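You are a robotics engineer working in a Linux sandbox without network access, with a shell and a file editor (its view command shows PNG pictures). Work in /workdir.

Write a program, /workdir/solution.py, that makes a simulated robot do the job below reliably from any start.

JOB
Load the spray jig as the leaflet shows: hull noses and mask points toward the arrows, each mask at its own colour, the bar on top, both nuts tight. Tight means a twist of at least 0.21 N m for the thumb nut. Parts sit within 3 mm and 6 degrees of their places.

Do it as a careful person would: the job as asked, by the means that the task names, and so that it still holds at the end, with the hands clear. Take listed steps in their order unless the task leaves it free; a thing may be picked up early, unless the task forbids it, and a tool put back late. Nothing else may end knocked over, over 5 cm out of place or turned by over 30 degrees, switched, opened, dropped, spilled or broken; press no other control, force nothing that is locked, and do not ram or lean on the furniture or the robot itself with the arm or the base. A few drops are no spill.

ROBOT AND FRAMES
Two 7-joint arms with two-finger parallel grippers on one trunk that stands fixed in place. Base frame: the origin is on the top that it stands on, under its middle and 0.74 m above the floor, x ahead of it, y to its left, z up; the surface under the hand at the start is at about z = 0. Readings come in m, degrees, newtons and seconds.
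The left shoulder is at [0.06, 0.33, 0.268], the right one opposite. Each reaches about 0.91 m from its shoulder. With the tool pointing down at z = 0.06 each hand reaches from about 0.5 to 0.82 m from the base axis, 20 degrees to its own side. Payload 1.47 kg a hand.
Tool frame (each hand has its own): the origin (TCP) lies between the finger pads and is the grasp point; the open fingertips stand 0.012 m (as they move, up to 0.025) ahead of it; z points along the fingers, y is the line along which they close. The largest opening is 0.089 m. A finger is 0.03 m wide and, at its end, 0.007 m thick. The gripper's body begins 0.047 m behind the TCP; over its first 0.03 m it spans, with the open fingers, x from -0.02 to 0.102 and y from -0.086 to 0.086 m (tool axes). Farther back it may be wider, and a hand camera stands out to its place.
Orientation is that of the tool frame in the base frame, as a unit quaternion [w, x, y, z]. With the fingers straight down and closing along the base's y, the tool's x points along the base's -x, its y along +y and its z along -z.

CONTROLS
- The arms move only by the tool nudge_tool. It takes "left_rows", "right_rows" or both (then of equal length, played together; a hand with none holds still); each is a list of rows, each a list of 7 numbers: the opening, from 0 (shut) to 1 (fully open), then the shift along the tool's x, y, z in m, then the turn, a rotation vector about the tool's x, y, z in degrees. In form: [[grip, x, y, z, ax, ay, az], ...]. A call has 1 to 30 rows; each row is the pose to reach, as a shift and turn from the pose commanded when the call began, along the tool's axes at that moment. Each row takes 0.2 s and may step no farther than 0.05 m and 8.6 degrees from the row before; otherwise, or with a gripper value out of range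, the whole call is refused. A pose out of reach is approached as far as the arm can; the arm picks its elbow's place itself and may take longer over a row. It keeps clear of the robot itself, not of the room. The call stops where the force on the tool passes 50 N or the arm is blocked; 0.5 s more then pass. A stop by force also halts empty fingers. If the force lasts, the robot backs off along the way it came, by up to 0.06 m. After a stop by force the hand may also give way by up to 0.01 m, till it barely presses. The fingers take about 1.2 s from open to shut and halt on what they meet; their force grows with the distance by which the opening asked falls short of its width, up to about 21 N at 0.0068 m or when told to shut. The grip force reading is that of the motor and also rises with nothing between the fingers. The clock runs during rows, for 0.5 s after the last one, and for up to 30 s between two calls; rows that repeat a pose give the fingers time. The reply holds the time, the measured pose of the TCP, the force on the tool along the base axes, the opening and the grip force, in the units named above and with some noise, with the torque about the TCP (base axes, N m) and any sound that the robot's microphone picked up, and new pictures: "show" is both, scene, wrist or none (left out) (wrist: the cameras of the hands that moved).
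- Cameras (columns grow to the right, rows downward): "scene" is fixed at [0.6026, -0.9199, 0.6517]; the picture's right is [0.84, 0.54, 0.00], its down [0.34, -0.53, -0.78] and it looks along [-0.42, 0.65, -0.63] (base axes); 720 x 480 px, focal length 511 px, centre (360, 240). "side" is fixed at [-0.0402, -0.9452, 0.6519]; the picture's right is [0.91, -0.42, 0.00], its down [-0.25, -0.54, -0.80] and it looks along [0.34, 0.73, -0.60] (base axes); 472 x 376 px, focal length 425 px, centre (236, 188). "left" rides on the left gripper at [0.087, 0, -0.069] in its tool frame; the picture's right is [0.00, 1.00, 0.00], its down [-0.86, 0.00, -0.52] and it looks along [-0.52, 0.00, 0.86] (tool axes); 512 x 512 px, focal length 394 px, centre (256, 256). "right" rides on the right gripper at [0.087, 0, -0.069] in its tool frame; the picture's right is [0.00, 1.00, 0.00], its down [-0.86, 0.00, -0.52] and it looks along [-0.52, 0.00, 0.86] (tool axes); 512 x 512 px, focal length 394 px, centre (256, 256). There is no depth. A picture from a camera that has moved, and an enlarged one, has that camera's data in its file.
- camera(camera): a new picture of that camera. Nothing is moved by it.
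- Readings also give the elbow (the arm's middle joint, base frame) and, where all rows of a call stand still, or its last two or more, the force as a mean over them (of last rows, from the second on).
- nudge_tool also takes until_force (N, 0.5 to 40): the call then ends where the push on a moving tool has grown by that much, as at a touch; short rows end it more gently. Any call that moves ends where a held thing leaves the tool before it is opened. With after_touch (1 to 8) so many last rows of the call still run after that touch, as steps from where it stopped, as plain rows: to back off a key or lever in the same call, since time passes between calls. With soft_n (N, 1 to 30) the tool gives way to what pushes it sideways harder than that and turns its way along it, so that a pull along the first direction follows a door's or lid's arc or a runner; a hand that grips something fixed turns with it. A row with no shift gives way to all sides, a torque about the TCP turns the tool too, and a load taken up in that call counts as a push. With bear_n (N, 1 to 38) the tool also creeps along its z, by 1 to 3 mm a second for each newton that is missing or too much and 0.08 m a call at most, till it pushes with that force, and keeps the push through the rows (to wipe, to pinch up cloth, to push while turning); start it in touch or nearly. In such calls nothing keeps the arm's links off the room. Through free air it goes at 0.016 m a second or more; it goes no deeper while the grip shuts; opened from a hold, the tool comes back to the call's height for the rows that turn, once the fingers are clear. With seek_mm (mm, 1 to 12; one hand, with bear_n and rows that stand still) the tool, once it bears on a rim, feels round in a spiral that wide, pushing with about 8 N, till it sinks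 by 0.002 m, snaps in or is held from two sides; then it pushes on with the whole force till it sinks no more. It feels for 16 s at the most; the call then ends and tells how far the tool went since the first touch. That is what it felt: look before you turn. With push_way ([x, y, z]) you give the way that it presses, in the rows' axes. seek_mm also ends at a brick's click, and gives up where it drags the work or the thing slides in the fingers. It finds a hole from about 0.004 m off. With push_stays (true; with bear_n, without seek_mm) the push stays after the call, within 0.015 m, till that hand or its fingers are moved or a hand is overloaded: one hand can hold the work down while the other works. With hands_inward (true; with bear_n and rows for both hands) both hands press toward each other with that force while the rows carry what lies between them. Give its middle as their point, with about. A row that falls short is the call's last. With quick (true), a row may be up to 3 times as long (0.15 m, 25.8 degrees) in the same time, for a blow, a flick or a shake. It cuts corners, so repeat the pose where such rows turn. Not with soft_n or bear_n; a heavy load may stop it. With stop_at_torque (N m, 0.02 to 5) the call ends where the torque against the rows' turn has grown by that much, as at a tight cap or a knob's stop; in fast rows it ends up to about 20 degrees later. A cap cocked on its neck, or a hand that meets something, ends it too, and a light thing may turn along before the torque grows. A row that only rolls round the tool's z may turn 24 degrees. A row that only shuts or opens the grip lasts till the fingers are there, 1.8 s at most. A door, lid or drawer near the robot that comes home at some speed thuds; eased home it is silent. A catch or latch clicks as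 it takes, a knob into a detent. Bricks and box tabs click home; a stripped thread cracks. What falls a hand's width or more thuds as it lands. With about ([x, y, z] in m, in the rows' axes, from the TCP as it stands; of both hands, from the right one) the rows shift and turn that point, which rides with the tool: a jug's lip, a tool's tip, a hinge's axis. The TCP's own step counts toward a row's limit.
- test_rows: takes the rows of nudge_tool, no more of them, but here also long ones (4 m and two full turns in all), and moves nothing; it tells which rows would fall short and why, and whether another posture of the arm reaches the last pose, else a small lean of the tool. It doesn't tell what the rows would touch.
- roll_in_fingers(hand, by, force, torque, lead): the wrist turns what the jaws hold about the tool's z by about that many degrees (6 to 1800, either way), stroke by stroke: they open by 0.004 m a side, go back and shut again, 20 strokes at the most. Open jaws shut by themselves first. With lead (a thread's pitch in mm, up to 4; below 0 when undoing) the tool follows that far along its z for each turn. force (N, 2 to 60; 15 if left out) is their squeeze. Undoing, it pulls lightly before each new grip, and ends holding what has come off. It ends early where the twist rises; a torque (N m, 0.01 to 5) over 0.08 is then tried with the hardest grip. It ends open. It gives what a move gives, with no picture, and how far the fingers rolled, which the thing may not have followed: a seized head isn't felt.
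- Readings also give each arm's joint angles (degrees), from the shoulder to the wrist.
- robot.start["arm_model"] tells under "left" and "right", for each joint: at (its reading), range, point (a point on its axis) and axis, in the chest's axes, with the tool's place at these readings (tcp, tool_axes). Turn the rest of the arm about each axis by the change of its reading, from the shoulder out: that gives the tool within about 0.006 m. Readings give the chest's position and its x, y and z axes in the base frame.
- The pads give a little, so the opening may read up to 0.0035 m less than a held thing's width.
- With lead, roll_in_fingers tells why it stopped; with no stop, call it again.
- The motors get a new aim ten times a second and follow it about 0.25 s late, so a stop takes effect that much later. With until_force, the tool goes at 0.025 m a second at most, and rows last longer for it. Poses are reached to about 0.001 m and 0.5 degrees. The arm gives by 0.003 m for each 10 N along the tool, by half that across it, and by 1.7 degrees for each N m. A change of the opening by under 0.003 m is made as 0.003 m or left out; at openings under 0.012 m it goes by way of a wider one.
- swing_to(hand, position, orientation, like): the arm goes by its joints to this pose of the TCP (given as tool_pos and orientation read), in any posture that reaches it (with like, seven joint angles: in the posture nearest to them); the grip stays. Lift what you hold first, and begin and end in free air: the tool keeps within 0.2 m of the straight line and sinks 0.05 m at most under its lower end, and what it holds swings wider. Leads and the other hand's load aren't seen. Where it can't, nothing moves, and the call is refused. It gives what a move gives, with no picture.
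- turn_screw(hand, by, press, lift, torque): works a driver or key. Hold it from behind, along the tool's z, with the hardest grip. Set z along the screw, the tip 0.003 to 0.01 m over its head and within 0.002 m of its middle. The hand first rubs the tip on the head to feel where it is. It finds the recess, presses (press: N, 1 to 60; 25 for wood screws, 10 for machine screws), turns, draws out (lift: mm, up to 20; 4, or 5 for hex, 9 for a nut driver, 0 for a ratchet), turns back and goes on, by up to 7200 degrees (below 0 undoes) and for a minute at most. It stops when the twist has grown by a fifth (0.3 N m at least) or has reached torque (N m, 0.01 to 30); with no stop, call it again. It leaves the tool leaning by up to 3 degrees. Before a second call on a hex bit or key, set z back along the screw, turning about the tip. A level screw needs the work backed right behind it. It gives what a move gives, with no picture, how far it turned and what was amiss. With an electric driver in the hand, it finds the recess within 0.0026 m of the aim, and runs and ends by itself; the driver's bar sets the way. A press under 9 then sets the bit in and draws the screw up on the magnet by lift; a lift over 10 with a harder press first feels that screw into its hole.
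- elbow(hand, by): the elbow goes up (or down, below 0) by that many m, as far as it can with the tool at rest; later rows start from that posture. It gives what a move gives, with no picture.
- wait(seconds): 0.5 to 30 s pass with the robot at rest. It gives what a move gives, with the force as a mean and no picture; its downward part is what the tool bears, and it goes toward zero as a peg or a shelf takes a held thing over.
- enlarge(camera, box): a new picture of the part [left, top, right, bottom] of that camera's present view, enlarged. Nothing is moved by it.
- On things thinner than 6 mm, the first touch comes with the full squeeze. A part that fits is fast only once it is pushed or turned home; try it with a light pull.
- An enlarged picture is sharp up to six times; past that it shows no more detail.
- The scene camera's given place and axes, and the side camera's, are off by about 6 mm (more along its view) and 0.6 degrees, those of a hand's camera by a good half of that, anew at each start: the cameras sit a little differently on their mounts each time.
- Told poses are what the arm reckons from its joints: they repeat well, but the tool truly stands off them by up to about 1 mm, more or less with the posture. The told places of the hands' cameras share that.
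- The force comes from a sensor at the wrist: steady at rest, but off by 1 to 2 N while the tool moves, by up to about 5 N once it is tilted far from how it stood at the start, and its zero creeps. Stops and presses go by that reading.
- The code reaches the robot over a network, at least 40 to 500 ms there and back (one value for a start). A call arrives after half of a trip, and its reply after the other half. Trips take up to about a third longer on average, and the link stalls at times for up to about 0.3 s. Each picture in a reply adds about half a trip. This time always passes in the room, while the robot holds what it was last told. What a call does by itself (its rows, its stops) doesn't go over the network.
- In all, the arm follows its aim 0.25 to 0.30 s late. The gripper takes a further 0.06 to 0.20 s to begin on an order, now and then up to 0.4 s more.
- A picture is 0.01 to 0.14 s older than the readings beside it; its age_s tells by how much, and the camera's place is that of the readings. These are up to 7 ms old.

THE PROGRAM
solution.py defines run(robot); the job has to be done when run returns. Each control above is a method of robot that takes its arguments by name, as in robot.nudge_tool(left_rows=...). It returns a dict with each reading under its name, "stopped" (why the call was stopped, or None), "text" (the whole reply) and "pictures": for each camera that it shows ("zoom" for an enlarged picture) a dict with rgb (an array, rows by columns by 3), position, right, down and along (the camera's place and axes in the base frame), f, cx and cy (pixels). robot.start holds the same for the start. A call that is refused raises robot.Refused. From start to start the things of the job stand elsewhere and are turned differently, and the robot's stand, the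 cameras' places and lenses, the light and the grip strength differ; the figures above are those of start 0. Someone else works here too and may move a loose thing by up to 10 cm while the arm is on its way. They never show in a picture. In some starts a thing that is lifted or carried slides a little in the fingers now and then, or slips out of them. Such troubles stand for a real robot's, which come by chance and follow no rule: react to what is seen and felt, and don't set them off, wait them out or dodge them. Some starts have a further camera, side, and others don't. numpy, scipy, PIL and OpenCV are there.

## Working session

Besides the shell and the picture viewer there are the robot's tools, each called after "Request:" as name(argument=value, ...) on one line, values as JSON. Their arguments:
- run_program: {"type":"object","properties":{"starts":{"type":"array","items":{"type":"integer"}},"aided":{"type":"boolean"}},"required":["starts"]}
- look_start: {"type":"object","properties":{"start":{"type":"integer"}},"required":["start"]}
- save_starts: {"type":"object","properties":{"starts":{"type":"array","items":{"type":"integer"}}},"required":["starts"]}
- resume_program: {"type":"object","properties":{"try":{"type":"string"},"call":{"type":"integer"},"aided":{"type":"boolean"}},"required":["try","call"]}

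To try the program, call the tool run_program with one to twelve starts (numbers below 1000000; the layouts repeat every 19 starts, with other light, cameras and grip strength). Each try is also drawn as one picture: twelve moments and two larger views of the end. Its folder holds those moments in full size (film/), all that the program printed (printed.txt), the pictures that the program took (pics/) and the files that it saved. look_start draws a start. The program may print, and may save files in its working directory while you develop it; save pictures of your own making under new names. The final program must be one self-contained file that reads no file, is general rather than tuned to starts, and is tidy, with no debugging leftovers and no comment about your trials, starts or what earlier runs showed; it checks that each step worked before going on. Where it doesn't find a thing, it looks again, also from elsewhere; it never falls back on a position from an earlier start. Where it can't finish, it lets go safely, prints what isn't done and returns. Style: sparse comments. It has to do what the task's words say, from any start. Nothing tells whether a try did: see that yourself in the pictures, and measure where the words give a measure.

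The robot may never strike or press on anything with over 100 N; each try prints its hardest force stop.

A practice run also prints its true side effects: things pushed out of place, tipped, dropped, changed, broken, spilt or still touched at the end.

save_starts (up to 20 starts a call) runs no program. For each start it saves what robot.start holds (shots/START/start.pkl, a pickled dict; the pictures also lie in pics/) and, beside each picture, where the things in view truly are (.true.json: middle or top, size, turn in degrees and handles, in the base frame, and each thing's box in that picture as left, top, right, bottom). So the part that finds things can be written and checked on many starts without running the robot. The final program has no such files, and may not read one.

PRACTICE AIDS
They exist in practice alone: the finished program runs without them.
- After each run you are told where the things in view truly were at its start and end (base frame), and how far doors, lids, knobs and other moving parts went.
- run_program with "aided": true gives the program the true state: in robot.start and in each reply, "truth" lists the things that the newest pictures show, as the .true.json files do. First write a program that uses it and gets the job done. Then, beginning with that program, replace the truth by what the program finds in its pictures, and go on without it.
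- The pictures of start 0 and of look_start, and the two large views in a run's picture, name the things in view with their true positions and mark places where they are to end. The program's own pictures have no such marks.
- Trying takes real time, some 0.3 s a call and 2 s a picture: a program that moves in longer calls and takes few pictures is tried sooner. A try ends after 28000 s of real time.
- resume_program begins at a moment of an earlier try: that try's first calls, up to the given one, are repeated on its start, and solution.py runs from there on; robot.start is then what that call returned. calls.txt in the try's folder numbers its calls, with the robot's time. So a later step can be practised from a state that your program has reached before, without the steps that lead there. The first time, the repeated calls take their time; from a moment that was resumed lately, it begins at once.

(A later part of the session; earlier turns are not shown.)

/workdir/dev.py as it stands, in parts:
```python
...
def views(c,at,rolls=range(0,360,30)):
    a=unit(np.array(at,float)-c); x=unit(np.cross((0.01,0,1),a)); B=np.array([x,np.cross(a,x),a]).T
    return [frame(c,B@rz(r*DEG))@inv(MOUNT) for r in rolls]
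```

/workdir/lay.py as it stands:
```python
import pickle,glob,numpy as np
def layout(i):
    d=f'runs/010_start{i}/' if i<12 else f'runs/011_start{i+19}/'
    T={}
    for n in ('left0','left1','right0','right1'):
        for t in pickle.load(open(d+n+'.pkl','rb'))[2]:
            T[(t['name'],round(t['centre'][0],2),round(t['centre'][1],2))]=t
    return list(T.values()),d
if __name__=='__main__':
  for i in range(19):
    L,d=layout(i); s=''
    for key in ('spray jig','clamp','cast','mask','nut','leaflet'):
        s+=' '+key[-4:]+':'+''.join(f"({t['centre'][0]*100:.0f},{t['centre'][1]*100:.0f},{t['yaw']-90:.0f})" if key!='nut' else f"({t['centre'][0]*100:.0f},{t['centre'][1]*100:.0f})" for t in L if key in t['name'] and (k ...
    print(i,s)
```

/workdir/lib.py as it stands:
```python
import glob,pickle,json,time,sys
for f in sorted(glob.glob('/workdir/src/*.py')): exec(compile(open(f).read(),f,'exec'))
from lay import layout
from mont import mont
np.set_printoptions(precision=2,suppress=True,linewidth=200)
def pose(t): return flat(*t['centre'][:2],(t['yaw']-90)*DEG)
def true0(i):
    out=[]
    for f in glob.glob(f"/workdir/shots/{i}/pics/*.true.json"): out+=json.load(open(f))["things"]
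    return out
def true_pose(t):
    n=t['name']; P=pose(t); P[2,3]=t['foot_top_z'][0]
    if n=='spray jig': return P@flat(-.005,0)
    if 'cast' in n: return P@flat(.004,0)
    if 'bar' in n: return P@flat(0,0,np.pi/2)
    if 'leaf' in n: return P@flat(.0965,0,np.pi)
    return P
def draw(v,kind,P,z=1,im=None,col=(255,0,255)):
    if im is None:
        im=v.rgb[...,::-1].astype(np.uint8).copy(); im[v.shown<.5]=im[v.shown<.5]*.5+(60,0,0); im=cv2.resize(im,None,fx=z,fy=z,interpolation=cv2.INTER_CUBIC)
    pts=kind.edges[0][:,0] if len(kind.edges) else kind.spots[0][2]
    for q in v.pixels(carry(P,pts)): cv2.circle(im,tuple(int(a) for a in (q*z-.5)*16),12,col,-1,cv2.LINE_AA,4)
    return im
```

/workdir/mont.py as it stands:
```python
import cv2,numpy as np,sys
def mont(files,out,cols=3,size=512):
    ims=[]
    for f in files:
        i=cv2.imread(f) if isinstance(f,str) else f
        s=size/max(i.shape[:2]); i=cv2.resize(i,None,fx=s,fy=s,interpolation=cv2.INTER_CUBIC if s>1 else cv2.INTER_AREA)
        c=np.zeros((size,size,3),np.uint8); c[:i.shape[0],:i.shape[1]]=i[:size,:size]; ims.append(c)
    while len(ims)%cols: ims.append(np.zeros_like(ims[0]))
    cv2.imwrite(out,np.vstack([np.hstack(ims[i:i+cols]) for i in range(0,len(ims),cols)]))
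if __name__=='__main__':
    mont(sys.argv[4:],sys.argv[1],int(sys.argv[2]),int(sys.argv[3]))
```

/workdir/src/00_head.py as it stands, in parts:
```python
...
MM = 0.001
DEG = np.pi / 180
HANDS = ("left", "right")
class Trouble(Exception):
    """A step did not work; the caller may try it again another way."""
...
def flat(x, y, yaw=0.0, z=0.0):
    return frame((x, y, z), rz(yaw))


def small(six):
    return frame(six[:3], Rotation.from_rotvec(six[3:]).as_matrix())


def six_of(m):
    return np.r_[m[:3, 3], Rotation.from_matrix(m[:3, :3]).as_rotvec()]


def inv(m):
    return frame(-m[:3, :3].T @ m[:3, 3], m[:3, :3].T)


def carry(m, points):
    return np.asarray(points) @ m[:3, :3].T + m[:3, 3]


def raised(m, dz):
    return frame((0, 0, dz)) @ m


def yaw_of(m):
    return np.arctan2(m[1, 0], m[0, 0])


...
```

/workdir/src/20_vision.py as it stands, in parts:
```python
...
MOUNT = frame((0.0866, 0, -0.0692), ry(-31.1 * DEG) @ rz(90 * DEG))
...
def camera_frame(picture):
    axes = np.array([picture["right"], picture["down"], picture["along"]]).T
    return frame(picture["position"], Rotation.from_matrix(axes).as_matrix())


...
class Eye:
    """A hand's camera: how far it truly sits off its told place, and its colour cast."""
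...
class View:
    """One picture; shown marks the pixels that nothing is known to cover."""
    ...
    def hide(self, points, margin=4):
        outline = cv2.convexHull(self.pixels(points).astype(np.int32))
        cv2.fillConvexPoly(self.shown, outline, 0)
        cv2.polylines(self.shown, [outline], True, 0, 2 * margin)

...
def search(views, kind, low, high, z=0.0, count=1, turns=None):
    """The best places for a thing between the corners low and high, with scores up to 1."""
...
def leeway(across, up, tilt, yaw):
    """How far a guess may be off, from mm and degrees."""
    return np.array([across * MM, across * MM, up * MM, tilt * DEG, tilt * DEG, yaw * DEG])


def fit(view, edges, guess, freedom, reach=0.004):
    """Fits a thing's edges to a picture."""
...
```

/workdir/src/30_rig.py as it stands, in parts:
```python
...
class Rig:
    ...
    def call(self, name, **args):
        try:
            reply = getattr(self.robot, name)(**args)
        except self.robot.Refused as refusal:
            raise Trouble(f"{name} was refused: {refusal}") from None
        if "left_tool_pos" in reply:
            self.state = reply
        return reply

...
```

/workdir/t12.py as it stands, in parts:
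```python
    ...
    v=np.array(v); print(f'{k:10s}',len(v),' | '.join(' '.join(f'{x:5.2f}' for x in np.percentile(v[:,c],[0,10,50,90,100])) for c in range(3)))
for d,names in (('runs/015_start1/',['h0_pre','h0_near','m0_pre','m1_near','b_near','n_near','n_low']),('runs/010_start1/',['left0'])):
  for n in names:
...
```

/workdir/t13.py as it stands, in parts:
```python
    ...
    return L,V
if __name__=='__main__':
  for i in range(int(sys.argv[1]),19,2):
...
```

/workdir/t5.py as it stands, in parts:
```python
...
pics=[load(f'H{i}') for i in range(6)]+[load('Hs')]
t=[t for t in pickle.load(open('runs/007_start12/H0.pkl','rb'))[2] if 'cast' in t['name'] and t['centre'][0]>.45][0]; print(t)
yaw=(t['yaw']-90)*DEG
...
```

```bash
cd /workdir && cat >> src/20_vision.py <<'E'


def calibrate(views, kind, places):
    """Finds the camera's true mount from views of one thing from several sides; gives the thing's pose."""
    eye, x = views[0].eye, np.r_[np.zeros(6), places[0][:2, 3], yaw_of(places[0])]
    for reach in (0.007, 0.003):
        fits = [(view, fit(view, kind.edges, place, leeway(4, 4, 1, 2), reach)) for view, place in zip(views, places)]
        seen = [(view.told, inv(view.camera) @ f.pose,
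                 np.linalg.cholesky(np.linalg.inv(f.spread + np.diag(leeway(0.4, 0.4, 0.15, 0.15) ** 2))).T)
                for view, f in fits if f.support > 0.45]
        if len(seen) < 3:
            raise Trouble(f"the {kind.name} wasn't seen well enough")

        def misses(x):
            return np.concatenate([weight @ six_of(inv(told @ small(x[:6]) @ local) @ flat(*x[6:]))
                                   for told, local, weight in seen] + [x[:6] / leeway(4, 4, 0.4, 0.4)])

        x = least_squares(misses, x, loss="soft_l1", f_scale=2, x_scale=MM).x
        eye.error, places = small(x[:6]), [flat(*x[6:])] * len(views)
    return places[0]
E
cat > t14.py <<'E'
from lib import *
def load(d,n,eye,tool=False):
    raw,st,T=pickle.load(open(d+n+'.pkl','rb'))
    h=min(HANDS,key=lambda h:np.linalg.norm(np.subtract(st[h+'_tool_pos'],raw['position'])))
    if tool:
        raw=dict(raw); C=camera_frame(raw); raw['position']=st[h+'_tool_pos']+(C@inv(MOUNT))[:3,:3]@MOUNT[:3,3]
    v=View(eye,raw,st[h+'_width']); v.truth=T; v.st=st; v.h=h; return v
if __name__=='__main__':
  for tool in (0,1):
    e=Eye(); V=[load('runs/007_start12/',f'J{i}',e,tool) for i in range(18)]; e.cast=np.array([.04,-.12])
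    J=flat(.3165,.18,np.pi)
    J=calibrate(V,JIG,[J]*18); print(six_of(e.error)/([MM]*3+[DEG]*3),J[:2,3]/MM,yaw_of(J)/DEG)
    F=[fit(v,JIG.edges,J,leeway(4,4,1,2)) for v in V]
    D=np.array([six_of(inv(J)@f.pose)/([MM]*3+[DEG]*3) for f in F]); print(D.std(0),np.round([f.support for f in F],2))
  e=Eye(); d='runs/015_start1/'; V=[load(d,n,e) for n in ('h0_after','h1_after','h2_after','m0_after','m2_after','b_after','n_after')]
  J=flat(.317,.08,np.pi); J=calibrate(V,JIG,[J]*7); print(six_of(e.error)/([MM]*3+[DEG]*3),J[:2,3]/MM,yaw_of(J)/DEG)
  e.cast=np.array([.038,-.115]); pickle.dump((e.error,J),open('v/cal15.pkl','wb')); out=[]
  for n,kind,key in [(f'h{i}_{w}',HULL,'cast') for i in range(3) for w in('pre','near')]+[(f'm{i}_{w}',MASKS[c],c) for i,c in enumerate(MASKS) for w in('pre','near')]+[('b_pre',BAR,'bar'),('b_near',BAR,'bar'),('n_pre',NUT,'nut'),('n_near',NUT,'nut')]:
    v=load(d,n,e); c=v.tool[:2,3]; t0=time.time(); (s,P),=search([v],kind,c-.04,c+.04); t1=time.time()
    f=fit(v,kind.edges,P,leeway(3,.7,.4,6)); f2=fit(v,kind.edges,P@flat(0,0,np.pi),leeway(3,.7,.4,6))
    Q=min((true_pose(t) for t in v.truth if key in t['name']),key=lambda Q:np.linalg.norm((Q-P)[:2,3]),default=P)
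    print(n,round(s,2),round(f.support,2),round(f2.support,2),six_of(inv(Q)@f.pose)/([MM]*3+[DEG]*3),np.sqrt(np.diag(f.spread))/([MM]*3+[DEG]*3),round(t1-t0,2),round(time.time()-t1,2)); 
    if 'near' in n: out.append(draw(v,kind,f.pose))
  mont(out,'v/a.png',4,450)
E
python3 t14.py
```

```text
[-2.95 -2.57 -1.63 -0.15  0.03  0.15] [315.72 179.64] -179.86929656116888
[0.22 0.16 0.2  0.04 0.05 0.06] [0.87 0.84 0.98 0.88 0.98 0.99 0.98 0.97 0.94 0.89 0.96 0.96 0.98 0.96 0.96 0.87 0.86 0.71]
[-3.09 -2.8  -1.37 -0.15  0.05  0.11] [315.48 180.42] -179.82899526164894
[0.24 0.11 0.16 0.04 0.05 0.06] [0.87 0.84 0.98 0.88 0.98 0.99 0.98 0.97 0.94 0.89 0.96 0.96 0.98 0.96 0.96 0.87 0.86 0.71]
[-0.34  1.18  1.24  0.27  0.22 -0.21] [316.93  80.7 ] 179.91928548196807
h0_pre 1.01 0.86 0.84 [-0.01  0.43  0.19 -0.03  0.05  0.24] [0.28 0.16 0.54 0.39 0.39 0.33] 0.1 0.02
h0_near 1.02 0.81 0.8 [ 0.17  0.47  0.01 -0.03  0.02  0.18] [0.29 0.14 0.39 0.38 0.38 0.28] 0.18 0.06
h1_pre 1.03 0.69 0.71 [-0.52 -0.12 -0.08  0.03 -0.   -1.08] [0.25 0.18 0.53 0.39 0.39 0.48] 0.17 0.04
h1_near 0.99 0.83 0.79 [-0.38  0.12 -0.11 -0.01  0.04  0.13] [0.25 0.17 0.37 0.39 0.38 0.33] 0.18 0.04
h2_pre 1.02 0.76 0.69 [-0.59  0.17 -0.1  -0.01  0.12 -0.23] [0.39 0.17 0.56 0.39 0.33 0.35] 0.17 0.04
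h2_near 0.99 0.86 0.66 [-0.18  0.41 -0.06 -0.02  0.05 -0.18] [0.41 0.15 0.4  0.38 0.3  0.31] 0.18 0.04
m0_pre 0.99 0.88 0.5 [-0.91 -0.68 -0.15  0.13  0.09 -0.22] [0.11 0.18 0.36 0.37 0.36 0.29] 0.14 0.04
m0_near 0.96 0.85 0.5 [-1.05 -0.7   0.04  0.15  0.08 -0.29] [0.1  0.17 0.24 0.34 0.3  0.27] 0.14 0.04
m1_pre 0.97 0.95 0.56 [-0.44 -0.07 -0.2   0.    0.07 -0.01] [0.19 0.11 0.42 0.36 0.28 0.24] 0.14 0.04
m1_near 0.91 0.9 0.46 [-0.4   0.12 -0.31  0.03 -0.01 -0.11] [0.22 0.13 0.37 0.34 0.24 0.33] 0.14 0.04
m2_pre 0.96 0.96 0.56 [-0.39  0.5  -0.42  0.02 -0.03  0.31] [0.2  0.11 0.42 0.35 0.28 0.25] 0.14 0.04
m2_near 0.91 0.93 0.52 [-0.35  0.59 -0.43  0.    0.    0.28] [0.22 0.12 0.34 0.33 0.24 0.33] 0.14 0.04
b_pre 0.73 0.99 0.99 [  -0.65   -0.24   -0.27    0.35   -0.02 -179.96] [1.29 0.1  0.56 0.4  0.33 0.05] 0.09 0.05
b_near 0.7 1.0 1.0 [ -23.42   -0.     -0.58    0.18   -0.01 -179.97] [3.   0.09 0.42 0.4  0.29 0.04] 0.09 0.04
n_pre 1.0 0.71 0.71 [-0.52  0.45 -0.07 -0.01  0.   30.25] [0.17 0.39 0.68 0.4  0.4  4.18] 0.03 0.02
n_near 1.0 0.68 0.68 [-0.57  0.88 -0.2  -0.04 -0.   30.27] [0.15 0.51 0.64 0.39 0.39 4.58] 0.03 0.03
```

View /workdir/v/a.png

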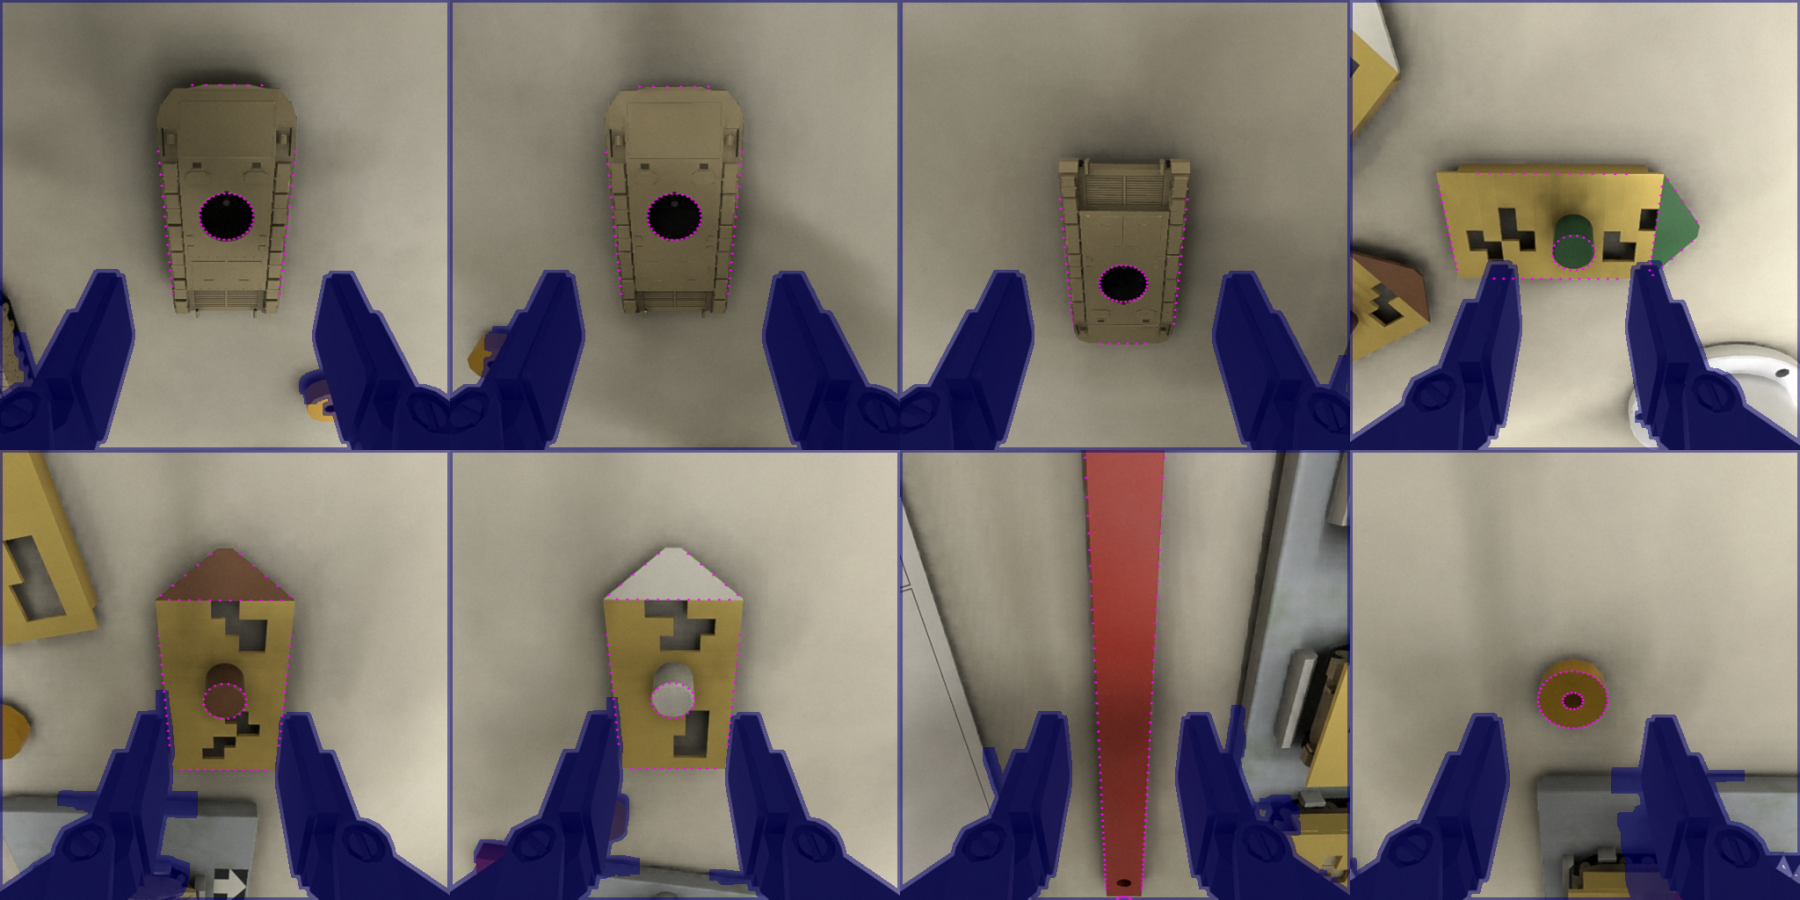

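```bash
cd /workdir && grep -n "camera" runs/015_start1/calls.txt | tail -2; cat > t15.py <<'E'
from t14 import *
d='runs/015_start1/'; e=Eye(); e.cast=np.array([.038,-.115])
V=[load(d,n,e,1) for n in ('h0_after','h1_after','h2_after','m0_after','m2_after','b_after','n_after')]; print(V[-1].st['t'])
J=calibrate(V,JIG,[flat(.317,.08,np.pi)]*7); print(six_of(e.error)/([MM]*3+[DEG]*3),J[:2,3]/MM,yaw_of(J)/DEG)
U=np.array([MM]*3+[DEG]*3); out=[]; placed=[]
for n,kind,key,y,z in [(f'h{i}',HULL,'cast',NESTS[i],14) for i in range(3)]+[(f'm{i}',MASKS[c],c,NESTS[i],27.5) for i,c in enumerate(MASKS)]+[('b',BAR,'bar',0,56.5),('n',NUT,'nut',148,76)]:
  seat=J@flat(0,y*MM,np.pi/2*(n=='b'),z*MM)
  for w in ('hover','low'):
    v=load(d,n+'_'+w,e,1); gz={'h':.0318,'m':.0393,'b':.0265,'n':.0271}[n[0]]
    P=raised(seat,v.tool[2,3]-gz-seat[2,3])
    f=fit(v,kind.edges,P,leeway(3,2,3,4)); im=draw(v,kind,f.pose)
    v.hide(carry(f.pose,kind.corners))
    for k,Q in placed: v.hide(carry(Q,k.corners),2)
    j=fit(v,JIG.edges,J,leeway(1.5,.5,.1,.7),.002); im=draw(v,JIG,j.pose,col=(0,255,255))
    im=draw(v,kind,f.pose,im=im)
    print(n,w[:3],'hand',round(f.support,2),six_of(inv(P)@f.pose)/U,(np.sqrt(np.diag(f.spread))/U).round(1),'jig',round(j.support,2),six_of(inv(seat)@j.pose@inv(J)@seat)/U,(np.sqrt(np.diag(j.spread))/U).round(1)[[0,1,5]])
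    if w=='hover': out.append(im)
  placed.append((kind,seat))
mont(out,'v/a.png',4,450)
E
python3 t15.py
```

```text
228:228 488.9 s camera
231:231 492.1 s camera
491.9
[-0.33  1.18  1.29  0.28  0.22 -0.22] [316.81  79.96] 179.9336096585082
h0 hov hand 0.96 [-0.11 -0.15 -0.29 -0.33  0.74  0.12] [0.4 0.3 0.3 1.  0.7 0.4] jig 0.89 [ 0.18  0.07 -0.03 -0.    0.01  0.02] [0.1 0.1 0.1]
h0 low hand 0.88 [ 0.38 -0.25 -0.23 -0.18 -0.36 -0.12] [0.4 0.3 0.3 0.9 0.9 0.3] jig 0.86 [-0.04  0.04 -0.17 -0.    0.    0.01] [0.2 0.1 0.1]
h1 hov hand 0.96 [-0.69  1.73 -0.62  0.29  0.75  0.22] [0.4 0.3 0.3 1.  0.7 0.4] jig 0.99 [ 0.01  0.09 -0.11  0.    0.01  0.03] [0.1 0.1 0. ]
h1 low hand 0.86 [ 0.1   2.08 -0.21 -0.23  0.47 -0.24] [0.4 0.4 0.3 1.1 0.8 0.5] jig 1.0 [-0.19  0.17 -0.02  0.01  0.01  0.04] [0.1 0.1 0.1]
h2 hov hand 0.86 [ 0.76 -0.4  -0.35 -0.04 -0.34 -0.2 ] [0.6 0.2 0.4 0.7 0.3 0.3] jig 0.73 [ 0.11 -0.14 -0.07 -0.01  0.    0.01] [0.1 0.1 0.1]
h2 low hand 0.86 [-0.16 -0.14 -0.06  0.11 -0.46  0.09] [0.6 0.2 0.4 0.7 0.2 0.3] jig 0.5 [-1.23  0.19  0.03  0.01 -0.01  0.1 ] [0.6 0.3 0.3]
m0 hov hand 0.94 [ 0.39 -0.01 -0.83  0.97  0.03 -0.37] [0.1 0.2 0.2 0.5 0.4 0.3] jig 1.0 [ 0.07 -0.14  0.18 -0.01  0.    0.02] [0.1 0.1 0.1]
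m0 low hand 0.94 [ 0.4  -0.57 -0.87  0.15  0.23 -0.42] [0.1 0.2 0.2 0.6 0.4 0.3] jig 1.0 [-0.19 -0.03  0.09 -0.01 -0.   -0.06] [0.1 0.1 0.1]
m1 hov hand 0.83 [ 1.95  0.29 -1.04 -0.73  0.04  0.64] [0.3 0.2 0.4 0.8 0.3 0.4] jig 0.97 [-0.06  0.06 -0.2   0.    0.02  0.01] [0.1 0.1 0. ]
m1 low hand 0.73 [ 2.12  0.2  -1.05 -0.63 -0.21  0.48] [0.7 0.2 0.5 0.8 1.6 0.4] jig 0.95 [-0.1  -0.27 -0.28 -0.   -0.01  0.03] [0.1 0.1 0.1]
m2 hov hand 0.74 [ 0.33 -2.05 -0.77  0.47 -0.02  0.24] [0.3 0.2 0.4 1.  0.3 0.5] jig 0.95 [ 0.04  0.22 -0.12  0.01  0.01 -0.02] [0.1 0.1 0.1]
m2 low hand 0.74 [ 0.59 -1.44 -0.68  0.75 -0.96 -0.33] [0.8 0.2 0.5 1.  1.7 0.5] jig 0.94 [ 0.05  0.    0.05  0.02 -0.02 -0.05] [0.1 0.1 0.1]
b hov hand 1.0 [-0.   -0.15 -0.48  0.04 -0.11 -0.01] [3.  0.6 1.4 3.  1.3 0.3] jig 0.94 [-0.39  0.01  0.18  0.    0.01  0.09] [0.1 0.2 0.1]
b low hand 1.0 [-0.    0.15 -0.37 -0.02 -0.03 -0.13] [3.  0.6 1.4 3.  1.3 0.3] jig 0.93 [ 0.05 -0.09  0.26  0.    0.    0.03] [0.1 0.2 0.1]
n hov hand 0.0 [0. 0. 0. 0. 0. 0.] [3. 3. 2. 3. 3. 4.] jig 0.67 [-0.09 -0.07  0.16  0.01 -0.   -0.01] [0.4 0.4 0.2]
n low hand 0.75 [-0.17  0.03 -0.26  0.66 -0.13 -0.  ] [0.7 1.8 1.5 1.3 2.4 4. ] jig 0.71 [ 0.03 -0.16  0.1   0.01 -0.    0.03] [0.3 0.4 0.2]
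```

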